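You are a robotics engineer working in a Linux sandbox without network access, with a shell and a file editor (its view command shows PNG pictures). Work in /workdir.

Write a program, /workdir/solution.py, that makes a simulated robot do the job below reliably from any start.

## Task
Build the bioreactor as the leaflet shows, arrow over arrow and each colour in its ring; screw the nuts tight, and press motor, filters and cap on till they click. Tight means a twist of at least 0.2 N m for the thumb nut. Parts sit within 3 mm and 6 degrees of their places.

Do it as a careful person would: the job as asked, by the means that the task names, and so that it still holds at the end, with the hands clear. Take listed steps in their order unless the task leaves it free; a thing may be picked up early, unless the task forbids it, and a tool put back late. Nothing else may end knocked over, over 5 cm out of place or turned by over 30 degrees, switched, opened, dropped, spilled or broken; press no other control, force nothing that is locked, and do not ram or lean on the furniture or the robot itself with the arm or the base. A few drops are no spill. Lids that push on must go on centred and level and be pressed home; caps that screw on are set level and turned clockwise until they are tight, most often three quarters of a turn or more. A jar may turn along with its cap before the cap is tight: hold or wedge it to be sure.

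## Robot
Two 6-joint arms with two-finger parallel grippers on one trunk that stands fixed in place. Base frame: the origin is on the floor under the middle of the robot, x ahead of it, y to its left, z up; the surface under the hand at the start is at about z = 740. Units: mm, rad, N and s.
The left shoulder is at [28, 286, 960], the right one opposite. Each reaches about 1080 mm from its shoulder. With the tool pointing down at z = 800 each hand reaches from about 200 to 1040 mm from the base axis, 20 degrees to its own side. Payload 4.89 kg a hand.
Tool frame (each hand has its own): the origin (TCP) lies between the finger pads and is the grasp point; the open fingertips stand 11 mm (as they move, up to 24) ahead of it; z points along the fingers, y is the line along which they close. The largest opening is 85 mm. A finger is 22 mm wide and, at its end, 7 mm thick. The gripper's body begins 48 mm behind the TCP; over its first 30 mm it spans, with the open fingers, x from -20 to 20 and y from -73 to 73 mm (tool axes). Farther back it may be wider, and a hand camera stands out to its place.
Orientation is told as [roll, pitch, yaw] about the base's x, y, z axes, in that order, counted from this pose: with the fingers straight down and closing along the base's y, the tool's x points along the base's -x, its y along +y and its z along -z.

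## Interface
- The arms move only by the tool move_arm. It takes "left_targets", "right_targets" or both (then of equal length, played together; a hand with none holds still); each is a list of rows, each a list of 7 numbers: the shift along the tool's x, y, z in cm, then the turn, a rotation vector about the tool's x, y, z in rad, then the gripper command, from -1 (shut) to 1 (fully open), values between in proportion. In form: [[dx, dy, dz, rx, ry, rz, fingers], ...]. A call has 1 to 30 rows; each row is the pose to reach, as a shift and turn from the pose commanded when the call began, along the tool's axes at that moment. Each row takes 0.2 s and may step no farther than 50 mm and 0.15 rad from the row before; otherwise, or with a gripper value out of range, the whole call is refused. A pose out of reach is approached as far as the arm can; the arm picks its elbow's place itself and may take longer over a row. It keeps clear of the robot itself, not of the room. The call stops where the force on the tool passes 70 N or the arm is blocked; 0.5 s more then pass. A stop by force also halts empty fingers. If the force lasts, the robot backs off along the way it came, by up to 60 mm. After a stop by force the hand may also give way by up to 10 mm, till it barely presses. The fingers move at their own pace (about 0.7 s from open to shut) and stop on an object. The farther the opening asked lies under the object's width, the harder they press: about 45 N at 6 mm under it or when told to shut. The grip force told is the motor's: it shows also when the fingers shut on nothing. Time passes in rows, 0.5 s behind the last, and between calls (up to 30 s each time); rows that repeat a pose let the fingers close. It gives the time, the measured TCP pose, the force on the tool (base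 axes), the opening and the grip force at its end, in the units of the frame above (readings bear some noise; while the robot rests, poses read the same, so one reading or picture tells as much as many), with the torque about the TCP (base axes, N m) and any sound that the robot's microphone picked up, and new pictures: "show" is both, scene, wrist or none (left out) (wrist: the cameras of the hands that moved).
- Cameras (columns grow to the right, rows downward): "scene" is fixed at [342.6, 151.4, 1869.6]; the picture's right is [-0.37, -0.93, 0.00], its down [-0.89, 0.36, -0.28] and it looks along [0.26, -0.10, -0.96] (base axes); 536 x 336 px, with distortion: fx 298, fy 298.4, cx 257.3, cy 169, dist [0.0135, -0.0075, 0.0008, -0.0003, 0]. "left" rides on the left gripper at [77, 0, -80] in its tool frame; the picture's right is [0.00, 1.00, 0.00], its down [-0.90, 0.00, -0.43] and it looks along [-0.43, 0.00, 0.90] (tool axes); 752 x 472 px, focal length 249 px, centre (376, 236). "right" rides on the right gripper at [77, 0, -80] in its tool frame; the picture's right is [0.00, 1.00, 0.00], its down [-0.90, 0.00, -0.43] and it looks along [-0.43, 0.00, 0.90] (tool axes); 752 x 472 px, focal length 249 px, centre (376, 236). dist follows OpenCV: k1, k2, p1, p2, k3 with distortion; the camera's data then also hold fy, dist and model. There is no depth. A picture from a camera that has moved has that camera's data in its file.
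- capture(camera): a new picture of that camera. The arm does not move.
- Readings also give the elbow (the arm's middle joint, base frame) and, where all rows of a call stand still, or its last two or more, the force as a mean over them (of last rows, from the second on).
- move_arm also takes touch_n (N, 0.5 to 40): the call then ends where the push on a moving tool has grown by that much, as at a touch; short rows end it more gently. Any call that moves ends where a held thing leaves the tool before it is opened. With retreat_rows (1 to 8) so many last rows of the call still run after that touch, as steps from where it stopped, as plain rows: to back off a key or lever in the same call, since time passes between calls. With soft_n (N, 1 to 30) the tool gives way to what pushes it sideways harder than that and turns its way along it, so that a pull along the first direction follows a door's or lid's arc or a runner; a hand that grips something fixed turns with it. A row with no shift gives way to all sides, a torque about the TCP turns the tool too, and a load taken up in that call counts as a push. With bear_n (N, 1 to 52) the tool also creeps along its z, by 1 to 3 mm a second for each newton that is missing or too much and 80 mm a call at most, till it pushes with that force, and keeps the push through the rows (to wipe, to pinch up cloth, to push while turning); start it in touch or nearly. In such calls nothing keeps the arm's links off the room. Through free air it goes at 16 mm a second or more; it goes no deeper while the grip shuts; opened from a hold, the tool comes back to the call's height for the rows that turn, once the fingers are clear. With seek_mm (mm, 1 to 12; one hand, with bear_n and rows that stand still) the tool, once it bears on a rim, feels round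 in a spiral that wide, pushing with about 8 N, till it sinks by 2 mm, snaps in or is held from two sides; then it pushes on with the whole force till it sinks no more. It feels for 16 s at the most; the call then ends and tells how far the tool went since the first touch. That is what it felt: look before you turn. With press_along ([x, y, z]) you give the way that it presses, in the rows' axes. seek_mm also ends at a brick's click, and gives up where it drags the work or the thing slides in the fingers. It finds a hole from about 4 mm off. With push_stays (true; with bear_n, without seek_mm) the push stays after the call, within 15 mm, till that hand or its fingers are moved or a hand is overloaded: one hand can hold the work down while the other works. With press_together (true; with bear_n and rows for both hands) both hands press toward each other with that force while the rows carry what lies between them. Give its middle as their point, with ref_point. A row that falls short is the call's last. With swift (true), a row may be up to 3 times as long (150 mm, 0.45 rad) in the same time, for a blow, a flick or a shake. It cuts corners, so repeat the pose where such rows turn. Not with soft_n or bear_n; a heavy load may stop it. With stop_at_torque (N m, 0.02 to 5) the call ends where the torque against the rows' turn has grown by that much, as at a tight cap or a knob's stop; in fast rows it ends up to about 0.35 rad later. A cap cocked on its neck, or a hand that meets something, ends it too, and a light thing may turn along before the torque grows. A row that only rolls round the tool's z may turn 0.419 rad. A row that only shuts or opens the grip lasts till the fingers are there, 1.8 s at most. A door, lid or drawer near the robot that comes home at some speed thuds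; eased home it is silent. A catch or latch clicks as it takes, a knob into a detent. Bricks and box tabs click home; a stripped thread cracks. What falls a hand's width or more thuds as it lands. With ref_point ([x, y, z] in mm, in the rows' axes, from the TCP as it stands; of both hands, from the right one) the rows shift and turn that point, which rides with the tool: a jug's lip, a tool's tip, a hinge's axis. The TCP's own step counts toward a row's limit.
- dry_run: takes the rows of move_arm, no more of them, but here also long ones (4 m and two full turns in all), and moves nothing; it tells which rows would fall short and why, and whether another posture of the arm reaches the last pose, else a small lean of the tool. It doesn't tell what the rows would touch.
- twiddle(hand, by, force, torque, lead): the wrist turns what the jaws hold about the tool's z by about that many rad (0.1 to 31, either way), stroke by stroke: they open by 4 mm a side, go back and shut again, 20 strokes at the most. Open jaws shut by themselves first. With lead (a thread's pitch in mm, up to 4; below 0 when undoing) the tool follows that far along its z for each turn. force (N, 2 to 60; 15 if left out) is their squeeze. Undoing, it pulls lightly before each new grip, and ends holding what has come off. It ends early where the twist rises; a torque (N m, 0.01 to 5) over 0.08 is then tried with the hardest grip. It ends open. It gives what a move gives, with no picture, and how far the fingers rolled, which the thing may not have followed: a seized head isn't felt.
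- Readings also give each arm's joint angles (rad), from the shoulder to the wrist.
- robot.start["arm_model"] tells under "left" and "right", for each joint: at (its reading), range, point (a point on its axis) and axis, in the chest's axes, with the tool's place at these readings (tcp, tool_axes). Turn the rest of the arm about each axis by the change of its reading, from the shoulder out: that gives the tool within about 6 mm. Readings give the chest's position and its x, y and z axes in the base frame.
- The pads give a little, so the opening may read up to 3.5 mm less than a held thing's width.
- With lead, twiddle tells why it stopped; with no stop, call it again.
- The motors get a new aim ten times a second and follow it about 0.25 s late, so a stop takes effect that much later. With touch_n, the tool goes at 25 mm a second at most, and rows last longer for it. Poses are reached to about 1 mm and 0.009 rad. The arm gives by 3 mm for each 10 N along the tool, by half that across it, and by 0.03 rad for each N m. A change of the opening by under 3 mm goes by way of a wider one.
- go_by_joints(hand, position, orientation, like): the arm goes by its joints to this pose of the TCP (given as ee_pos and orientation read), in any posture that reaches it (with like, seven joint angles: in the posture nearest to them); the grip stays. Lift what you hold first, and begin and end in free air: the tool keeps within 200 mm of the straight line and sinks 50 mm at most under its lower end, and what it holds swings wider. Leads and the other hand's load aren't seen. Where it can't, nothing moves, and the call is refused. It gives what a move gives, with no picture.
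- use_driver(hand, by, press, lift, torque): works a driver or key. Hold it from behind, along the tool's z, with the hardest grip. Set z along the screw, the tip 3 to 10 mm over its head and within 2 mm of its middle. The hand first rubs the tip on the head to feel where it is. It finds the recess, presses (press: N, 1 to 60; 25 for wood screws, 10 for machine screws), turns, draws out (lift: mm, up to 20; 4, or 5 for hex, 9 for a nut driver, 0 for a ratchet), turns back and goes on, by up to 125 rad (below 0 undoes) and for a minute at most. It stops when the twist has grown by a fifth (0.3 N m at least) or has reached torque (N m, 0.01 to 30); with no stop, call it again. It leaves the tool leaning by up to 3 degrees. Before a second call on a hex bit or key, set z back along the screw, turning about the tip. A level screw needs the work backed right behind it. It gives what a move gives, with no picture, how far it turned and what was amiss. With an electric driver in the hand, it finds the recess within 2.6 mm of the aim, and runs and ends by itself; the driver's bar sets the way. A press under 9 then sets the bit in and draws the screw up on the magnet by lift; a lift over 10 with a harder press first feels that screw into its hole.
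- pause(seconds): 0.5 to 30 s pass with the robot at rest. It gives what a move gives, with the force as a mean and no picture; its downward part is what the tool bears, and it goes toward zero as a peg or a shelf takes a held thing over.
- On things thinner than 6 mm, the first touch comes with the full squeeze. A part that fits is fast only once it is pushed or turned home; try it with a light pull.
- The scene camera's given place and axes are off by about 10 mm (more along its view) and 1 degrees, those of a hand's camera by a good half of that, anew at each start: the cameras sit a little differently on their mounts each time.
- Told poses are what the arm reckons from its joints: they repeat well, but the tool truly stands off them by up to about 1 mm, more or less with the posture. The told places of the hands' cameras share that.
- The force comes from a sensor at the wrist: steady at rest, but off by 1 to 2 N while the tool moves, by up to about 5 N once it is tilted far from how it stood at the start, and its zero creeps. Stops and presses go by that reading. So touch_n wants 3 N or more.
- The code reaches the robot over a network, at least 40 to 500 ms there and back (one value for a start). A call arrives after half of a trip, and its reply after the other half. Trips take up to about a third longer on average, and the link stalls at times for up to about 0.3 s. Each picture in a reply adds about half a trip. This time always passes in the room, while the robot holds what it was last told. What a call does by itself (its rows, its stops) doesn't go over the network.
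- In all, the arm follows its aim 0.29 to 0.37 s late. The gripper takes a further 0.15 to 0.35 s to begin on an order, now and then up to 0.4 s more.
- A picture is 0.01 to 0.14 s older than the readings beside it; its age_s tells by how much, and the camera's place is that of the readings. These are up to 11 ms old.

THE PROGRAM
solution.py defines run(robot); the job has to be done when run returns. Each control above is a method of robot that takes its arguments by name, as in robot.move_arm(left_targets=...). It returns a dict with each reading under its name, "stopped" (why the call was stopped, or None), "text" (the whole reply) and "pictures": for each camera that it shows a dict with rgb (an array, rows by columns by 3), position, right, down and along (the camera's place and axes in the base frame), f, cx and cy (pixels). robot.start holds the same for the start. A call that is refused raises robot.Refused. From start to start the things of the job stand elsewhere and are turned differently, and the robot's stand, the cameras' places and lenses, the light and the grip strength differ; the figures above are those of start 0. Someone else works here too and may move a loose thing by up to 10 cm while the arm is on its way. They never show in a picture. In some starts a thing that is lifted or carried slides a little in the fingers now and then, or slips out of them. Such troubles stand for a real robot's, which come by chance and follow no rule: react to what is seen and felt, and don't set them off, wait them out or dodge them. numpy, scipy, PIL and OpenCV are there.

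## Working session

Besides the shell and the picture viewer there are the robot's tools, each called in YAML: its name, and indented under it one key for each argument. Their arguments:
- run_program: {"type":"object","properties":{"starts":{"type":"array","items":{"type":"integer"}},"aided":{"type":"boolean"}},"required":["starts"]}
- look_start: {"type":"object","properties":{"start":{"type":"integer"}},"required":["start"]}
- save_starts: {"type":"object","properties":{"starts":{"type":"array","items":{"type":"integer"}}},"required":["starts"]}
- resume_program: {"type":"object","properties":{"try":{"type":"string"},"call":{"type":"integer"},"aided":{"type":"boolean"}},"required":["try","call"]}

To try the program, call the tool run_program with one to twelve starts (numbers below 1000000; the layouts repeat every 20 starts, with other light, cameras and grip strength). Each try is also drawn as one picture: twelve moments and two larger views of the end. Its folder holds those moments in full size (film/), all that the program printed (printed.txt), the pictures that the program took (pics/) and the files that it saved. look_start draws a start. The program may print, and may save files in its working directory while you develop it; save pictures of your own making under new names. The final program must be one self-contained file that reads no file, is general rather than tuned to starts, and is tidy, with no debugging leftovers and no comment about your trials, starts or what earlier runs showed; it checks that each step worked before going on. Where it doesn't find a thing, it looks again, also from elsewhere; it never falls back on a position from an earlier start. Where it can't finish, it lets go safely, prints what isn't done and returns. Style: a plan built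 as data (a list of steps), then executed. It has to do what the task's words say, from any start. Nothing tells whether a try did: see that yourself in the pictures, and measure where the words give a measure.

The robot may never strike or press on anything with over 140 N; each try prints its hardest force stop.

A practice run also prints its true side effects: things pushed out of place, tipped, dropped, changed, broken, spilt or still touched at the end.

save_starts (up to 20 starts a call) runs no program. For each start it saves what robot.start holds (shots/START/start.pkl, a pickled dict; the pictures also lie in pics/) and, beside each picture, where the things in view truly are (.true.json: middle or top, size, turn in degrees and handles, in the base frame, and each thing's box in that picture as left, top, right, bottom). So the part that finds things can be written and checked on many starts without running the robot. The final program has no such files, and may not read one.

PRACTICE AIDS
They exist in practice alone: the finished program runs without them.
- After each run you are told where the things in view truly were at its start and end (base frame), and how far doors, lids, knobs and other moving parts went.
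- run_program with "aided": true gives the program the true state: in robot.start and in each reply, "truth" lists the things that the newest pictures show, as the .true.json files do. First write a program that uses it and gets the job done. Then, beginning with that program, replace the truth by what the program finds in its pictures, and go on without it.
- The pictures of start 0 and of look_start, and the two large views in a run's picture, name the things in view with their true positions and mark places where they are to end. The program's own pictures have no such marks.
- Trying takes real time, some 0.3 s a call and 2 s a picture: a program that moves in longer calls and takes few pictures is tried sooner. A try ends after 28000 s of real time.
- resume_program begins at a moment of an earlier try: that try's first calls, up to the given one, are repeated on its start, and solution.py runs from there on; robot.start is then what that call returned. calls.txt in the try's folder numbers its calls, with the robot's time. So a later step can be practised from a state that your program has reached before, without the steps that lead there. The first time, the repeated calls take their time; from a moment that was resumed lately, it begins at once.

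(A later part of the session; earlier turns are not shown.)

```bash
cd /workdir && cat src/f_hand.py src/g_plan.py
```

```text
# ----------------------------------------------------------------------------- the arms

DOWN = turn(y=np.pi)
OPEN = 85.0
HOUSING = Body("housing", [Box(None, 60, 100, -20, 20, -118, -82), Box(None, -58, -30, -20, 20, -124, -82),
                           Tube(None, 40, -190, -98)]).skin(14)


def tool_pose(place, yaw=0.0, pitch=0.0):
    """The tool pointing down, swung forward by pitch and then turned by yaw."""
    return shift(*place) @ turn(z=yaw) @ turn(y=-pitch) @ DOWN


@lru_cache(maxsize=None)
def hand_skin(width):
    return np.vstack([gripper(width).skin(8), HOUSING])


class Trouble(Exception):
    """Something did not go as it should."""


Posture = namedtuple("Posture", "spare bearing roll joints")


class Hand:
    """One arm: what it can reach, and its moves."""

    def __init__(self, robot, name):
        self.robot, self.name = robot, name
        self.side = 1 if name == "left" else -1
        self.shoulder = np.array(robot.start["chest position"]) + robot.start["arm_model"][name]["point"][0]
        self.reply = robot.start
        self.camera = Camera(robot.start["pictures"][name], self.pose)
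        self.opening = OPEN
        self.load, self.load_width = None, 0.0
        self.heard = ""

    def reading(self, key):
        return np.array(self.reply[f"{self.name}_{key}"], float)

    @property
    def pose(self):
        pose = shift(*self.reading("ee_pos"))
        pose[:3, :3] = Rotation.from_euler("xyz", self.reading("orientation")).as_matrix()
        return pose @ DOWN

    @property
    def width(self):
        return float(self.reading("gripper_width"))

    @property
    def clicked(self):
        return "snap" in self.heard or "click" in self.heard

    def posture(self, tool):
        """For a tool pose: the reach to spare, the arm's bearing, the wrist's roll, and points along the arm."""
        wrist = tool[:3, 3] - 242 * tool[:3, 2] - self.shoulder
        bearing = np.arctan2(wrist[1], wrist[0]) + self.side * np.arcsin(min(1, 134 / np.hypot(*wrist[:2])))
        ahead, across = np.array([np.cos(bearing), np.sin(bearing), 0]), np.array([-np.sin(bearing), np.cos(bearing), 0])
        link = unit(np.cross(tool[:3, 2], across))
        end = wrist - 100 * link + 127 * self.side * across
        span = np.hypot(end @ ahead, end[2])
        rise = np.arctan2(end[2], end @ ahead) + np.arccos(np.clip((span ** 2 + 425 ** 2 - 392 ** 2) / (850 * span), -1, 1))
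        elbow = 425 * (np.cos(rise) * ahead + np.sin(rise) * UP)
        roll = np.arctan2(np.cross(link, tool[:3, 0]) @ tool[:3, 2], -link @ tool[:3, 0])
        joints = [wrist, wrist - 50 * link, wrist - 100 * link, (wrist - 100 * link + end) / 2, *np.linspace(end, elbow, 7)]
        return Posture(min(816 - span, span - 190, 100 * (3.0 - abs(roll))), bearing, roll, np.array(joints) + self.shoulder)

    def gaps(self, tool, width, bodies, load=None):
        """How far the hand, its arm and its load stay from each of the bodies, and last from the table."""
        skin = carry(tool, hand_skin(round(width)))
        above_table = skin[:, 2].min() - TABLE
        if load:
            skin = np.vstack([skin, carry(tool @ load.pose, part_skin(load.name))])
        joints, gaps = self.posture(tool).joints, []
        for body in bodies:
            own = carry(inverse(body.pose), skin)
            near = np.all((own > body.low - 30) & (own < body.high + 30), 1)
            by_arm = body.gap(joints).min() - 56 if joints[:, 2].min() < body.middle[2] + body.radius + 86 else 30
            gaps.append(min(30, by_arm, body.gap(skin[near]).min() if near.any() else 30))
        return np.array(gaps + [above_table + 4])

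    def glide(self, start, goal):
        """A function that gives the poses from start (0) to goal (1), rolling the way that the wrist allows."""
        ends = []
        for tool in (start, goal):
            frame = tool @ DOWN
            yaw = np.arctan2(frame[1, 0] - frame[0, 1], frame[0, 0] + frame[1, 1])
            posture = self.posture(tool)
            guess = posture.bearing + posture.roll
            ends.append(np.r_[tool[:3, 3], guess + wrap(yaw - guess), rotvec(turn(z=-yaw) @ frame)])

        def between(share):
            v = ends[0] + share * (ends[1] - ends[0])
            return shift(*v[:3]) @ turn(z=v[3]) @ turn(*v[4:]) @ DOWN
        change = ends[1] - ends[0]
        return between, np.linalg.norm(change[:3]), abs(change[3]) + np.linalg.norm(change[4:])

    def path(self, goals, step):
        """Row poses through the goals; long legs start and end gently."""
        poses = [self.pose]
        for goal in goals:
            between, length, angle = self.glide(poses[-1], goal)
            n = int(np.ceil(max(length / step, angle / 0.14, 1e-3)))
            if length > 0.5 or angle > 0.02 or goal is goals[-1]:
                paces = np.r_[0.35, np.ones(n - 1), 0.45, 0.2] if length > 30 and step > 10 else np.ones(n)
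                poses += [between(share) for share in np.cumsum(paces) / paces.sum()]
        return poses[1:]

    def send(self, rows, show="none", **options):
        """One call with these shifts (mm) and turns. Gives the reason for a stop, or None."""
        rows = np.c_[np.array(rows) * [0.1, 0.1, 0.1, 1, 1, 1], np.full(len(rows), 2 * self.opening / OPEN - 1)]
        try:
            self.reply = self.robot.move_arm(**{self.name + "_targets": rows.tolist()}, show=show, **options)
        except self.robot.Refused as refusal:
            raise Trouble(f"a move was refused: {refusal}") from None
        self.heard += str(self.reply.get("heard") or "")
        stop = self.reply["stopped"]
        gone = self.width < 2 or "left the tool" in (stop or "")
        if self.load and (gone or self.width < self.load_width - 3):
            name, self.load, self.load_width = self.load.name, None if gone else self.load, self.width
            raise Trouble(f"the {name} slipped")
        return stop

    def play(self, poses, show="none", **options):
        """Runs the row poses, in as many calls as they take. Gives the reason for a stop, or None."""
        origin, stop = self.pose, None
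        while poses and not stop:
            rows = []
            for pose in poses[:30]:
                relative = inverse(origin) @ pose
                rows.append([*relative[:3, 3], *rotvec(relative)])
                if np.linalg.norm(rows[-1][3:]) > 2.7:
                    break
            origin, poses = poses[len(rows) - 1], poses[len(rows):]
            stop = self.send(rows, "none" if poses else show, **options)
        return stop

    def move(self, *goals, step=45, **options):
        return self.play(self.path(goals, step), **options)

    def twist(self, angle, pace, about, start=None, **options):
        """Goes to a start pose close by, then turns clockwise about the upright through a point, by pace a row."""
        own = inverse(self.pose)
        lead = np.zeros(3) if start is None else carry(own, start)
        axis = own[:3, :3] @ -UP
        if axis[2] > 0.9995:
            axis = UP
        else:
            pace, options["ref_point"] = min(pace, 0.14), carry(own, about).tolist()
        count = min(int(np.ceil(abs(angle) / pace)), 29)
        turns = np.sign(angle) * np.minimum(pace * np.arange(start is None, count + 1), abs(angle))
        return self.send([[*lead, *(a * axis)] for a in turns], **options)

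    def press(self, force, rows=1, **options):
        """Bears straight down with this force."""
        return self.send([np.zeros(6)] * rows, bear_n=force, press_along=(-self.pose[2, :3]).tolist(), **options)

    def wiggle(self, force, reach, swing):
        """Bears down lightly while the tool circles and swivels, by a little more each row."""
        k = np.arange(30)
        size = np.minimum((k + 4) / 20, 1) * (k < 28)
        down = -self.pose[2, :3]
        shifts = reach * np.c_[np.cos(0.8 * k), np.sin(0.8 * k), 0 * k] @ self.pose[:3, :3]
        rows = size[:, None] * np.c_[shifts, np.outer(swing * np.sin(0.47 * k), down)]
        return self.send(rows, bear_n=force, press_along=down.tolist())

    def grip(self, opening, **options):
        self.opening = float(np.clip(opening, 0, OPEN))
        return self.play([self.pose], **options)

    def view(self):
        """The picture that came with the last move, or else a new one."""
        if self.name not in (self.reply.get("pictures") or {}):
            self.play([self.pose], show="wrist")
        return View(self.reply["pictures"][self.name], self.camera, gripper(self.width, self.pose))


# ----------------------------------------------------------------------------- the plan

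Grip = namedtuple("Grip", "z width depth side", defaults=(0.0,))
Step = namedtuple("Step", "action part base seat entry grip", defaults=(None,) * 4)


def port_step(part, grip):
    depth = seat_depth(part)
    return Step("set", part, "head plate", (*PORTS[RACKED[part]], 12 - depth), depth, grip)


# A step: what is done; the part; what it sits on, and where in that thing's frame; how far above its seat it
# begins to engage; where it is gripped (height, width, fingertips' depth below that, offset from the axis).
PLAN = [
    *[Step("set", f"{c} bottle", "stand", (*RINGS[c], DECK), 14, Grip(66, 24, 5.5)) for c in ("yellow", "green", "blue")],
    Step("set", "vessel", "stand", (0, 0, DECK), 18, Grip(88, 10, 14, 57)),
    Step("set", "gasket", "vessel", (0, 0, 81), 9, Grip(10.5, 15, 4, 54.5)),
    Step("set", "head plate", "stand", (0, 0, 117), 20, Grip(19, 44, 5.5)),
    *[Step("screw", nut, "head plate", (*xy, 14), 6, Grip(10.5, 27, 6)) for nut, xy in zip(NUTS, STUDS)],
    Step("tighten", "nuts"),
    Step("set", "stirrer", "head plate", (0, 0, -72), 97, Grip(110, 29, 7.5)),
    port_step("temperature probe", Grip(101, 16, 8)),
    port_step("oxygen probe", Grip(101, 16, 8)),
    port_step("acidity probe", Grip(101, 16, 8)),
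    port_step("sampling pipe", Grip(84, 16, 7)),
    port_step("sparger", Grip(96, 16, 7)),
    port_step("condenser", Grip(55, 20, 8)),
    Step("click", "motor", "stirrer", (0, 0, 118), 10, Grip(37, 31, 9)),
    Step("click", "cap", "sampling pipe", (0, 0, 91), 10, Grip(13, 13, 6)),
    Step("click", "air filter", "sparger", (0, 0, 103), 10, Grip(26, 6, 4.5)),
    Step("click", "exhaust filter", "condenser", (0, 0, 64), 10, Grip(26, 6, 4.5)),
]
STEPS = {step.part: step for step in PLAN if step.grip}
RELAY_GRIPS = {"air filter": Grip(16, 28, 3), "exhaust filter": Grip(16, 28, 3)}
STEEPEST = dict(set=60, screw=24, click=24, relay=180)  # degrees between the fingers and the part's axis

# Tool poses (x, y, z, yaw in degrees) from which the whole table is seen, and where an idle hand waits.
SURVEY = dict(left=[(760, 420, 1060, -20), (770, 170, 1060, -90), (520, 150, 1040, 0), (600, 300, 1040, 90), (520, 480, 1040, 10)],
              right=[(520, -170, 1040, 0), (780, -190, 1060, 80), (850, -380, 1030, 150), (790, -430, 1040, 0),
                     (620, -280, 1040, -90), (520, -480, 1040, -15)])
PARKING = dict(left=(440, 560, 1060, 10), right=(440, -560, 1060, -10))


# ----------------------------------------------------------------------------- choosing grasps and ways

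PICK_MARGIN, RELEASE_MARGIN = 12.0, 6.0
FLIGHT = TABLE + 140
Transfer = namedtuple("Transfer", "cost hand grasp pick place")
SPINS = [turn(z=a) for a in np.radians(np.arange(0, 360, 10))]


def raised(pose, by):
    return shift(z=by) @ pose


def grasp_pose(grip, pitch, side=1):
    """The tool in the part's frame; a pitched finger's foremost corner stays where a straight one's tip would be."""
    rise = np.sign(np.cos(pitch)) * (grip.depth * (abs(np.cos(pitch)) - 1) + 11 * abs(np.sin(pitch)))
    return shift(y=side * grip.side, z=grip.z + rise) @ turn(y=-pitch) @ DOWN @ shift(z=grip.depth - fingertip(grip.width))


def off_table(tool, grip):
    """The tool pose, raised as far as keeps the fingertips off the table."""
    corners = [(x, y, fingertip(grip.width)) for x in (-10, 10) for y in (-grip.width / 2 - 10, grip.width / 2 + 10)]
    return raised(tool, max(0, TABLE + 1.5 - carry(tool, corners)[:, 2].min()))


def purchase(body, grip, grasp):
    """How many mm of the part's flank lie between the pads; 0 where the fingers would run into the part."""
    own = body.at(np.eye(4))
    if own.gap(carry(grasp, hand_skin(grip.width + 6))).min() < 0.5:
        return 0
    line = np.outer(np.arange(0.5, body.high[2]), UP) + [0, np.sign(grasp[1, 3]) * grip.side, 0]
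    flank = np.min([own.gap(line + [0, y, 0]) for y in (grip.width / 2 - 1, 1 - grip.width / 2)], 0) < 0.3
    x, _, z = carry(inverse(grasp), line[flank]).T
    return np.sum((abs(x) < 11) & (z < fingertip(grip.width)))


def clamped(held, grip, grasp):
    """A part's pose in the tool frame, once the pads have centred it and squared it up."""
    centre, axis = carry(held, [0, np.sign(grasp[1, 3]) * grip.side, grip.z]), held[:3, 2]
    return shift(centre[0], 0, centre[2]) @ turn(*np.cross(axis, unit(axis * [1, 0, 1]))) @ shift(*-centre) @ held


def lift_height(name):
    return 15 + seat_depth(name) if name in RACKED else 25


def stance_cost(hand, tool, width, lift, bodies):
    """How awkward it is to come down to a tool pose, and to rise from it by lift; infinite where it can't be done."""
    if tool[2, 2] > -0.45:
        return np.inf
    postures = [hand.posture(raised(tool, z)) for z in (0, lift)]
    spare = min(p.spare for p in postures)
    if spare < 4:
        return np.inf
    gaps = hand.gaps(tool, width, bodies)
    for z in (15, 40) if gaps.min() > 0.5 else ():
        gaps = np.minimum(gaps, hand.gaps(raised(tool, z), width, bodies))
    if gaps.min() <= 0.5:
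        return np.inf
    return 12 * np.exp(-gaps / 4).sum() + 4 * np.exp(-spare / 25) + 0.25 * abs(postures[0].roll) + 10 * (1 + tool[2, 2])


def grasp_choices(body, grip, pitch, goal):
    """Grasps of this pitch, each with the poses that the part may be taken to have, as it is round or not."""
    for side in (1, -1) if grip.side else (1,):
        grasp = grasp_pose(grip, pitch, side)
        if not body.round:
            yield from ((spin @ grasp, [body.pose]) for spin in SPINS)
        elif lean(body.pose) < 0.1:
            yield grasp, [body.pose @ spin for spin in SPINS]
        else:
            level = body.pose @ turn(z=np.arctan2(body.pose[2, 1], body.pose[2, 0]))
            for roll, lower in product(np.radians([0, 180, 20, -20, 160, -160]), (0, 5) if body.name in RACKED else (0,)):
                start, cleared = level @ turn(z=roll), shift(z=-lower) @ grasp
                for pose in (start, goal):
                    cleared = inverse(pose) @ off_table(pose @ cleared, grip)
                if (start @ cleared)[2, 2] < -0.45:
                    yield cleared, [start]


def plan_transfer(hands, body, goal, step, bodies):
    """The best way for one hand to take a part and bring it to a goal pose, or None."""
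    grip, ways = step.grip, []
    spins = [shift(*goal[:3, 3]) @ spin @ shift(*-goal[:3, 3]) for spin in SPINS] if body.round else [np.eye(4)]
    for pitch in np.radians(sorted(range(-STEEPEST[step.action], STEEPEST[step.action] + 1, 12), key=abs)):
        surcharge = 6 * abs(pitch) + 2 * (pitch < 0)
        if ways and min(w.cost for w in ways) < 2 * surcharge + 4:
            break
        for (grasp, starts), hand in product(grasp_choices(body, grip, pitch, goal), hands):
            cost, pick = min(((stance_cost(hand, start @ grasp, grip.width + PICK_MARGIN, lift_height(body.name), bodies)
                               + 40 * abs((start @ grasp)[2, 1]), start @ grasp) for start in starts), key=first)
            hold = purchase(body, grip, grasp) if np.isfinite(cost) else 0
            if hold > 2:
                more, place = min(((stance_cost(hand, spin @ goal @ grasp, grip.width + RELEASE_MARGIN, step.entry + 25, bodies),
                                    spin @ goal @ grasp) for spin in spins), key=first)
                ways.append(Transfer(cost + more + surcharge + 20 / hold, hand, grasp, pick, place))
    return min((w for w in ways if np.isfinite(w.cost)), key=first, default=None)


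def plan_relay(hands, body, goal, step, rests, bodies):
    """A way to set a part down in one of the rests, upright or at least less upturned, from where it can go on."""
    relay = step._replace(action="relay", entry=lift_height(body.name) - 15, grip=RELAY_GRIPS.get(body.name, step.grip))
    for tilt, rest in product(np.radians([0, 70, -70]), rests):
        if tilt == 0 and plan_transfer(hands, body.at(rest), goal, step, bodies):
            way = plan_transfer(hands, body, rest, relay, bodies)
        elif tilt != 0 and lean(body.pose) > np.radians(100):
            pose = rest @ turn(y=tilt)
            way = plan_transfer(hands, body, raised(pose, TABLE - carry(pose, part_skin(body.name))[:, 2].min()), relay, bodies)
        else:
            continue
        if way:
            return relay, way
    raise Trouble(f"no hand can bring the {step.part} to its place")


def within_reach(hand, tool):
    """The tool pose, drawn in toward the shoulder as far as it takes to reach it."""
    inward = unit((hand.shoulder - tool[:3, 3]) * [1, 1, 0])
    for _ in range(40):
        if hand.posture(tool).spare > 3:
            break
        tool = shift(*(5 * inward)) @ tool
    return tool


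def plan_route(hand, goal, bodies):
    """Two poses by way of which the hand gets to the goal: up, across as low as is safe, and down."""
    start, width = hand.pose, max(hand.width, hand.opening)
    skin = hand_skin(round(width))
    if hand.load:
        skin = np.vstack([skin, carry(hand.load.pose, part_skin(hand.load.name))])
    low = max(start[2, 3], goal[2, 3])
    if np.linalg.norm((goal - start)[:2, 3]) > 60:
        low = max(low, *(FLIGHT - (skin @ tool[2, :3]).min() for tool in (start, goal)))
    routes = []
    for z in low + np.arange(0, 260, 20):
        corners = [start, *(within_reach(hand, raised(tool, z - tool[2, 3])) for tool in (start, goal)), goal]
        margin = np.inf
        for leg in (1, 0, 2):
            between, length, angle = hand.glide(*corners[leg:leg + 2])
            for share in np.linspace(0, 1, int(length / 20 + angle / 0.15) + 2) if margin > -30 else ():
                tool = between(share)
                wanted = 20 if leg == 1 else min(3, np.linalg.norm((tool - corners[3 * (leg // 2)])[:2, 3]) - 3)
                margin = min(margin, hand.gaps(tool, width, bodies, hand.load).min() - wanted)
        routes.append((margin, corners[1:3]))
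        if margin >= 0:
            break
    margin, corners = max(routes, key=first)
    if margin < -16:
        raise Trouble("there is no clear way")
    return corners
```

```bash
cd /workdir && cat src/h_build.py
```

```text
# ----------------------------------------------------------------------------- building

SURE = 0.45
ATTEMPTS = 6
TIGHT = 0.3
BULKY = ("stand", "rack", "leaflet", "head plate")

# How far a fit may shift and turn a body along each axis.
NEAR = np.array([2, 2, 0.01, 1e-5, 1e-5, 0.02])
CLOSE = np.array([3, 3, 0.01, 1e-5, 1e-5, 0.03])
SNUG = np.array([0.15, 0.3, 0.15, 0.002, 0.002, 0.03])
SLID = np.array([0.15, 0.3, 3, 0.02, 0.1, 0.02])


def note(*words):
    print(*words)


class Builder:
    """Carries out the plan, step by step, and checks each step."""

    def __init__(self, robot):
        self.hands = [Hand(robot, "right"), Hand(robot, "left")]
        self.scene = Scene()
        self.built, self.rests = ["stand"], []
        self.origin = self.bias = None

    # ---- getting about

    def park(self, hand):
        x, y, z, yaw = PARKING[hand.name]
        if np.linalg.norm(hand.pose[:3, 3] - [x, y, z]) > 100:
            hand.opening = OPEN
            self.go(hand, tool_pose((x, y, z), np.radians(yaw)))

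    def travel(self, hand, goal, **options):
        """Brings the hand to a pose by a clear way, with the other hand parked."""
        self.park(next(other for other in self.hands if other is not hand))
        self.go(hand, goal, **options)

    def go(self, hand, goal, **options):
        for _ in range(2):
            obstacles = self.scene.but(hand.load.name) if hand.load else self.scene.but()
            stop = hand.move(*plan_route(hand, goal, obstacles), goal, **options)
            off = inverse(goal) @ hand.pose
            if stop:
                raise Trouble(f"the {hand.name} arm was stopped on its way: {stop}")
            if np.linalg.norm(off[:3, 3]) < 8 and np.linalg.norm(rotvec(off)) < 0.06:
                return
        raise Trouble(f"the {hand.name} arm fell short")

    # ---- looking

    def tour(self, variant=0):
        """Views of the whole table; each variant sees it from other places."""
        views = []
        for hand in self.hands:
            hand.opening = OPEN
            for x, y, z, yaw in SURVEY[hand.name]:
                goal = tool_pose((x + 35 * variant, y - 40 * hand.side * variant, z), np.radians(yaw - 25 * variant))
                self.travel(hand, within_reach(hand, goal), show="wrist")
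                views.append(hand.view())
        return views

    def calibrate(self, views):
        """Finds how both cameras sit on the hands, from the fingers and from things that both of them see."""
        for hand in self.hands:
            prepare_camera([view for view in views if view.camera is hand.camera])
        mosaic = Mosaic(views)
        landmarks = [self.scene.find_standing(name, mosaic) for name in ("stand", "rack", "head plate", "gasket", "blue bottle")]
        landmarks = [body for trust, body in landmarks if trust > 0.3]
        fit(landmarks, views, landmarks, reaches=(6, 4, 3, 2, 1.5), calibrate=True)

    def survey(self):
        """Finds everything on the table, anew or for the first time; looks again from elsewhere for what is missing."""
        scene, views = self.scene, [hand.view() for hand in self.hands]
        stand = scene.bodies.get("stand")
        for variant in range(3):
            views += self.tour(variant)
            if variant == 0 and stand is None:
                self.calibrate(views)
            elif variant == 0:
                self.confirm(views)
            self.locate([name for name in SHAPES if name not in scene.bodies], views)
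            if all(name in scene.bodies for name in SHAPES if name != "strip"):
                break
        if "stand" not in scene.bodies:
            if stand:
                scene.bodies["stand"] = stand
            raise Trouble("the stand is nowhere to be seen")
        if stand:
            self.move_assembly(scene["stand"].pose @ inverse(stand.pose), but="stand")
        else:
            self.rests = [shift(*body.place) for body in scene.but() if body.name in STEPS and abs(body.place[2] - TABLE) < 1]

    def confirm(self, views):
        """Keeps the loose things that the views show where they were, and forgets the others."""
        scene = self.scene
        for body in scene.but(*self.built[1:]):
            freedom = FREE / 4 if lean(body.pose) > 0.1 else NEAR
            trust, found = scene.best(body.name, [body.pose], views, freedom, slack=np.inf)
            note("confirm", body.name, round(trust, 2), found and (found.place - body.place).round(1))
            del scene.bodies[body.name]
            if trust > SURE:
                scene.add(found, views)

    def locate(self, names, views):
        """Searches the views for these things, wherever and however they lie."""
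        scene, plain, masked = self.scene, Mosaic(views), None
        for name in names:
            found = [(0.0, None)]
            if name in STEPS and STEPS[name].base in self.built:
                seats = [raised(self.goal(STEPS[name]), z) for z in np.arange(-6, STEPS[name].entry + 4, 6)[:6]]
                found.append(scene.best(name, seats, views, FREE / 8, enough=1, slack=np.inf))
            if name in RACKED and "rack" in scene.bodies:
                trust, body = scene.best(name, [self.rack_hole(name)], views, NEAR, slack=np.inf)
                found.append((trust + 0.15, body))
            elif name in BULKY:
                found.append(scene.find_standing(name, plain))
            elif name in MARKS:
                masked = masked or Mosaic(views, [body for body in scene.but(name) if body.name in BULKY])
                found.append(scene.find_standing(name, masked))
            if max(trust for trust, _ in found) < SURE + 0.1 and name in STEPS and name != "vessel":
                found.append(scene.find_fallen(name, plain))
            trust, body = max(found, key=lambda entry: entry[0])
            note("locate", name, [round(t, 2) for t, _ in found[1:]], body and body.place.round(1), body and round(np.degrees(lean(body.pose))))
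            if trust > SURE:
                scene.add(body, views)
        if all(name in names and name in scene.bodies for name in ("air filter", "exhaust filter")):
            poses = [scene["air filter"].pose, scene["exhaust filter"].pose]
            poses.sort(key=lambda pose: -colour_support(scene["air filter"].at(pose), views, scene.but("exhaust filter"), ["green"]))
            scene["air filter"].pose, scene["exhaust filter"].pose = poses

    def goal(self, step):
        return self.scene[step.base].pose @ shift(*step.seat)

    def rack_hole(self, name):
        return self.scene["rack"].pose @ shift(*RACK_HOLES[RACKED[name]], RACK_TOP - seat_depth(name))

    def move_assembly(self, change, but=None):
        for name in self.built:
            if name != but:
                self.scene[name].pose = change @ self.scene[name].pose

    def refit(self, body, view, freedom):
        """The body as a close view shows it, and how far that is to be trusted."""
        body, others = body.at(body.pose), self.scene.but(body.name)
        tilted = lean(body.pose) > 0.1
        views = [view] + (self.scene.witnesses.get(body.name, []) if tilted else [])
        fit([body], views, others, FREE / 4 if tilted else freedom, (5, 3, 2, 1.5))
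        trust = edge_support(body, [view], others)[0]
        note("  refit", body.name, round(trust, 2), (body.place - self.scene[body.name].place).round(2), round(heading(body.pose) - heading(self.scene[body.name].pose), 4))
        return body, trust

    def track(self, base, view):
        """Follows the whole assembly as a close view shows it, and then the thing that the next part sits on."""
        scene = self.scene
        anchor = "head plate" if "head plate" in self.built else "stand"
        body, trust = self.refit(scene[anchor], view, CLOSE)
        if trust < 0.3:
            raise Trouble(f"the {anchor} is not where it was")
        self.move_assembly(body.pose @ inverse(scene[anchor].pose))
        if base != anchor:
            scene.bodies[base] = self.refit(scene[base], view, NEAR / 2)[0]

    # ---- taking a part

    def pick(self, step, way):
        hand, grip, scene = way.hand, step.grip, self.scene
        body = scene[step.part].at(way.pick @ inverse(way.grasp))
        hand.opening = grip.width + PICK_MARGIN
        top = carry(body.pose, part_skin(body.name))[:, 2].max()
        above = top - carry(way.pick, [0, 0, fingertip(grip.width)])[2] + 12
        self.travel(hand, within_reach(hand, raised(way.pick, above + 20)), show="wrist")
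        for heights in ((above, 0), (0,)):
            view = hand.view()
            body, trust = self.refit(body, view, CLOSE)
            if trust < 0.35:
                raise Trouble(f"the {body.name} is not where it was")
            tool = off_table(body.pose @ way.grasp, grip)
            if np.linalg.norm((tool - hand.pose)[:3, 3]) > 1.2:
                if hand.move(*[raised(tool, z) for z in heights], step=5, touch_n=5, show="wrist" if heights[0] else "none"):
                    raise Trouble(f"the fingers met something at the {body.name}")
        self.origin, held = body.pose, inverse(hand.pose) @ body.pose
        self.bias = inverse(body.pose) @ self.as_held(body, view, grip, SLID, [(0, 0), (2, 0), (-2, 0)])[1]
        hand.grip(0)
        if abs(hand.width - grip.width) > 4:
            raise Trouble(f"the fingers missed the {body.name}")
        hand.load, hand.load_width = body.at(clamped(held, grip, way.grasp)), hand.width
        hand.move(raised(hand.pose, lift_height(body.name)), step=12)

    # ---- putting it in its place

    def as_held(self, body, view, grip, freedom, slides):
        """The best fit of a part between the fingers, begun from each slide (drop, swing), with its support."""
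        tool = view.hand.pose
        pivot = tool_pose(carry(tool, [0, 0, fingertip(grip.width) - grip.depth]), np.arctan2(-tool[0, 1], tool[1, 1]))
        others, fits = self.scene.but(body.name), []
        for drop, swing in slides:
            slid = body.at(pivot @ shift(z=drop) @ turn(y=swing) @ inverse(pivot) @ body.pose)
            fit([slid], [view], others, freedom + [3 * np.sin(lean(tool @ DOWN)), 0, 0, 0, 0, 0], (5, 3, 2, 1.5), pivot)
            fits.append((edge_support(slid, [view], others)[0], slid.pose))
        return max(fits, key=first)

    def aim(self, hand, step, seat):
        """From a view of the held part over its seat, the tool pose that seats it."""
        view = hand.view()
        held = hand.load.at(hand.pose @ hand.load.pose @ self.bias)
        snug = self.as_held(held, view, step.grip, SNUG, [(0, 0)])
        slid = self.as_held(held, view, step.grip, SLID, product((0, 3, 6, 9, 12), (0, -0.1, 0.1)))
        pose = (slid if slid[0] > snug[0] + 0.12 else snug)[1]
        note("  in hand", *[f"{s:.2f} {(inverse(hand.pose) @ (p - held.pose))[:3, 3].round(1)} {rotvec(inverse(hand.pose) @ p @ inverse(held.pose) @ hand.pose).round(3)}" for s, p in (snug, slid)])
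        hand.load = held.at(inverse(hand.pose) @ pose @ inverse(self.bias))
        self.scene.bodies[held.name] = held.at(hand.pose @ hand.load.pose)
        self.track(step.base, view)
        return self.scene[step.base].pose @ seat @ inverse(hand.load.pose)

    def lower(self, hand, tool, entry, beyond=5):
        """Lowers the tool until it touches, setting it right again just before the entry; gives its height over the seat."""
        heights = [hand.pose[2, 3] - tool[2, 3]]
        while heights[-1] > -beyond:
            careful = heights[-1] < 8 or entry - 4 < heights[-1] < entry + 8
            heights.append(heights[-1] - (1.2 if careful else 4))
        heights = np.array(heights[1:])
        for leg in np.split(heights, [np.sum(heights > entry + 4), np.sum(heights > entry + 1.5)]):
            if hand.play([raised(tool, z) for z in leg], touch_n=5):
                break
        note("  lowered", (hand.pose - tool)[:3, 3].round(2), rotvec(hand.pose @ inverse(tool)).round(3))
        return hand.pose[2, 3] - tool[2, 3]

    def insert(self, hand, step, seat):
        """Lowers the held part into its seat; where it lands on a rim, feels for the way in, and looks again."""
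        tool = self.scene[step.base].pose @ seat @ inverse(hand.load.pose)
        self.travel(hand, raised(tool, step.entry + 16), show="wrist")
        hand.heard, slack = "", 5 if step.action == "click" else 2.5
        for attempt in range(3):
            tool = self.aim(hand, step, seat)
            hand.move(raised(tool, step.entry + 7), step=5, show="wrist")
            tool = self.aim(hand, step, seat)
            left = self.lower(hand, tool, step.entry)
            if left > slack and not hand.load.round and not hand.clicked:
                hand.wiggle(2.5, 1.3 + 0.5 * attempt, 0.016 + 0.008 * attempt)
                left = self.lower(hand, tool, step.entry)
            elif left > slack and not hand.clicked:
                hand.press(8, seek_mm=3 + attempt)
                left = hand.pose[2, 3] - tool[2, 3]
                note("  sought", (hand.pose - tool)[:3, 3].round(2))
            if left < slack or hand.clicked:
                return
            hand.move(raised(hand.pose, step.entry + 16 - left), step=8, show="wrist")
        raise Trouble(f"the {step.part} does not go in")

    def click(self, hand, step):
        for force in (8, 14, 20, 26):
            if not hand.clicked:
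                hand.press(force, rows=5)
        if not hand.clicked:
            raise Trouble(f"the {step.part} did not click")

    def release(self, hand):
        """Opens the fingers a little, if they hold anything, and lifts them clear."""
        hand.load = None
        if hand.width > hand.opening + 1:
            hand.grip(hand.width + RELEASE_MARGIN)
        hand.move(within_reach(hand, raised(hand.pose, 55)), step=15, show="wrist")

    def put_down(self, hand, pose):
        """Sets the held part down in a pose on the table or in the rack."""
        name = hand.load.name
        tool, lift = pose @ inverse(hand.load.pose), lift_height(name)
        self.travel(hand, raised(tool, lift))
        if self.lower(hand, tool, lift - 15, beyond=15) > 20 and name in RACKED:
            hand.press(8, seek_mm=4)
        self.scene[name].pose = hand.pose @ hand.load.pose

    # ---- the nuts

    def wind(self, hand, step, angle, opening, pace, torque, **options):
        """Turns a nut clockwise by an angle, stroke by stroke. Gives how far it went, and whether the torque ended it."""
        nut, others = self.goal(step) @ shift(z=-step.entry), self.scene.but(step.part)
        height = (nut @ shift(z=4) @ grasp_pose(step.grip, lean(hand.pose @ DOWN)))[2, 3]
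        axis, wide = carry(hand.pose, [0, 0, fingertip(step.grip.width) - step.grip.depth]), step.grip.width + 8

        def room(sense):
            start = raised(hand.pose, height - hand.pose[2, 3])
            for swing in np.arange(0.1, 6.05, 0.1):
                tool = shift(*axis) @ turn(z=-sense * swing) @ shift(*-axis) @ start
                if hand.posture(tool).spare < 6 or hand.gaps(tool, wide, others).min() < 1.5:
                    break
            return swing - 0.1

        turned = 0.0
        while turned < angle - 0.1:
            wanted = min(angle - turned, 29 * pace)
            if room(1) < min(wanted, 2.5):
                start = np.r_[hand.pose[:2, 3], height]
                if hand.width < wide - 2:
                    hand.grip(wide)
                hand.twist(-min(room(-1), angle - turned - room(1) + 0.2), 0.4, axis, start)
            if room(1) < 0.2:
                raise Trouble(f"there is no room to turn the {step.part}")
            if hand.opening != opening:
                hand.grip(opening)
            if abs(hand.width - step.grip.width) > 2 or hand.reading("grip_force") < 2:
                raise Trouble(f"the fingers missed the {step.part}")
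            roll, growth = hand.posture(hand.pose).roll, np.clip(torque - hand.reading("torque")[2], 0.1, torque + 0.03)
            stop = hand.twist(min(room(1), wanted), pace, axis, stop_at_torque=float(growth), **options)
            turned += max(roll - hand.posture(hand.pose).roll, 0.1)
            tight = "torque" in (stop or "") or hand.reading("torque")[2] > 0.85 * torque
            if stop or tight:
                return turned, tight
        return turned, False

    def screw(self, hand, step):
        """Starts a nut on its thread and runs it down, lightly held, to just over the plate."""
        hand.load, light = None, step.grip.width - 2.8
        turned = self.wind(hand, step, 8, light, 0.4, 0.14, bear_n=3)[0]
        turned += self.wind(hand, step, 32 - turned, light, 0.4, 0.14)[0]
        note("  run down", turned)

    def draw_up(self, step):
        """Tightens one nut with the hardest grip. Gives how far it turned."""
        nut, others = self.scene[step.part].at(self.goal(step) @ shift(z=-step.entry)), self.scene.but(step.part)
        way = plan_transfer(self.hands, nut, nut.pose, step, others)
        if way is None:
            raise Trouble(f"no hand can reach the {step.part}")
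        hand, stance = way.hand, inverse(self.scene[step.base].pose) @ raised(way.place, 4)
        hand.opening = step.grip.width + 8
        self.travel(hand, raised(self.scene[step.base].pose @ stance, 25), show="wrist")
        self.track(step.base, hand.view())
        if hand.move(self.scene[step.base].pose @ stance, step=5, touch_n=5):
            raise Trouble(f"the fingers met something at the {step.part}")
        turned, tight = self.wind(hand, step, 45, 0, 0.12, TIGHT, bear_n=3)
        note("  tightened", step.part, turned, tight)
        self.release(hand)
        if not tight:
            raise Trouble(f"the {step.part} does not get tight")
        return turned

    def tighten(self):
        """Draws the nuts up in turn, until none of them gives much any more."""
        firm = 0
        for name in 4 * NUTS[::-1]:
            firm = firm + 1 if self.draw_up(STEPS[name]) < 0.6 else 1
            if firm == len(NUTS):
                return

    # ---- the steps

    def seated(self, step):
        """Whether a part that needs no click lies in its place already."""
        offset = inverse(self.goal(step)) @ self.scene[step.part].pose
        keyed = self.scene[step.part].round or abs(heading(offset)) < 0.1
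        return step.action != "click" and keyed and lean(offset) < 0.1 and np.hypot(*offset[:2, 3]) < 2.5 and offset[2, 3] < 2.5

    def relay(self, step):
        """Sets a part that lies badly down in a handier way."""
        scene, others = self.scene, self.scene.but(step.part)
        rests = [rest for rest in self.rests if min(other.gap(rest[None, :3, 3] + 10 * UP)[0] for other in others) > 40]
        rests.sort(key=lambda rest: np.linalg.norm(rest[:3, 3] - scene[step.part].place))
        if step.part in RACKED and lean(scene[step.part].pose) < np.radians(110):
            rests = [self.rack_hole(step.part)]
        relay, way = plan_relay(self.hands, scene[step.part], self.goal(step), step, rests[:5], others)
        note("relay", step.part, way.hand.name, round(way.cost, 1), "pitch", round(np.degrees(lean(way.grasp @ DOWN))))
        self.pick(relay, way)
        self.put_down(way.hand, way.place @ inverse(way.grasp))
        self.release(way.hand)

    def check(self, step, seat, view):
        """Makes sure, in a view from just above, that the part has stayed in its seat."""
        scene = self.scene
        self.track(step.base, view)
        scene[step.part].pose = scene[step.base].pose @ seat
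        body, trust = self.refit(scene[step.part], view, NEAR)
        if trust < 0.3 or np.linalg.norm(body.place - scene[step.part].place) > 3.5:
            raise Trouble(f"the {step.part} is not in its place")
        scene.bodies[step.part] = body

    def mount(self, step):
        scene = self.scene
        way = plan_transfer(self.hands, scene[step.part], self.goal(step), step, scene.but(step.part))
        if way is None:
            self.relay(step)
            raise Trouble(f"the {step.part} had to be set down first")
        note("step", step.part, way.hand.name, round(way.cost, 1), "pitch", round(np.degrees(lean(way.grasp @ DOWN))))
        seat = inverse(scene[step.base].pose) @ way.place @ inverse(way.grasp)
        self.pick(step, way)
        self.insert(way.hand, step, seat)
        if step.action == "click":
            self.click(way.hand, step)
        if step.action == "screw":
            self.screw(way.hand, step)
            seat = seat @ shift(z=-step.entry)
        self.release(way.hand)
        scene[step.part].pose = scene[step.base].pose @ seat
        if step.action != "click":
            self.check(step, seat, way.hand.view())

    def do(self, step):
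        if step.action == "tighten":
            return self.tighten()
        if step.part not in self.scene.bodies:
            raise Trouble(f"the {step.part} is nowhere to be seen")
        if not self.seated(step):
            self.mount(step)
        self.built.append(step.part)

    def let_go(self, hand):
        """Puts what the hand still holds back where it was taken, or else straight down, and lifts the hand clear."""
        try:
            if hand.load:
                self.put_down(hand, self.origin)
        except Trouble as trouble:
            print("While letting go:", trouble)
            if hand.load:
                height = carry(hand.pose @ hand.load.pose, part_skin(hand.load.name))[:, 2].min() - TABLE
                hand.load = None
                hand.move(raised(hand.pose, -height), step=4, touch_n=5)
        if hand.pose[2, 3] < TABLE + 280 or hand.opening == 0:
            self.release(hand)

    def attempt(self, step):
        """Does a step; after any trouble lets go, looks at everything anew and tries again."""
        for attempt in range(ATTEMPTS):
            try:
                if attempt or not self.scene.bodies:
                    self.survey()
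                self.do(step)
                return True
            except Trouble as trouble:
                print(f"{step.part}: {trouble}")
                for hand in self.hands:
                    self.let_go(hand)
                self.scene.bodies.pop(step.part, None)
        return False


def run(robot):
    builder, steps = Builder(robot), list(PLAN)
    try:
        while steps and builder.attempt(steps[0]):
            steps.pop(0)
        for hand in builder.hands:
            builder.park(hand)
    except Trouble as trouble:
        print(trouble)
    print("Not done: " + ", ".join(f"{step.action} {step.part}" for step in steps) if steps else "The bioreactor is built.")
```

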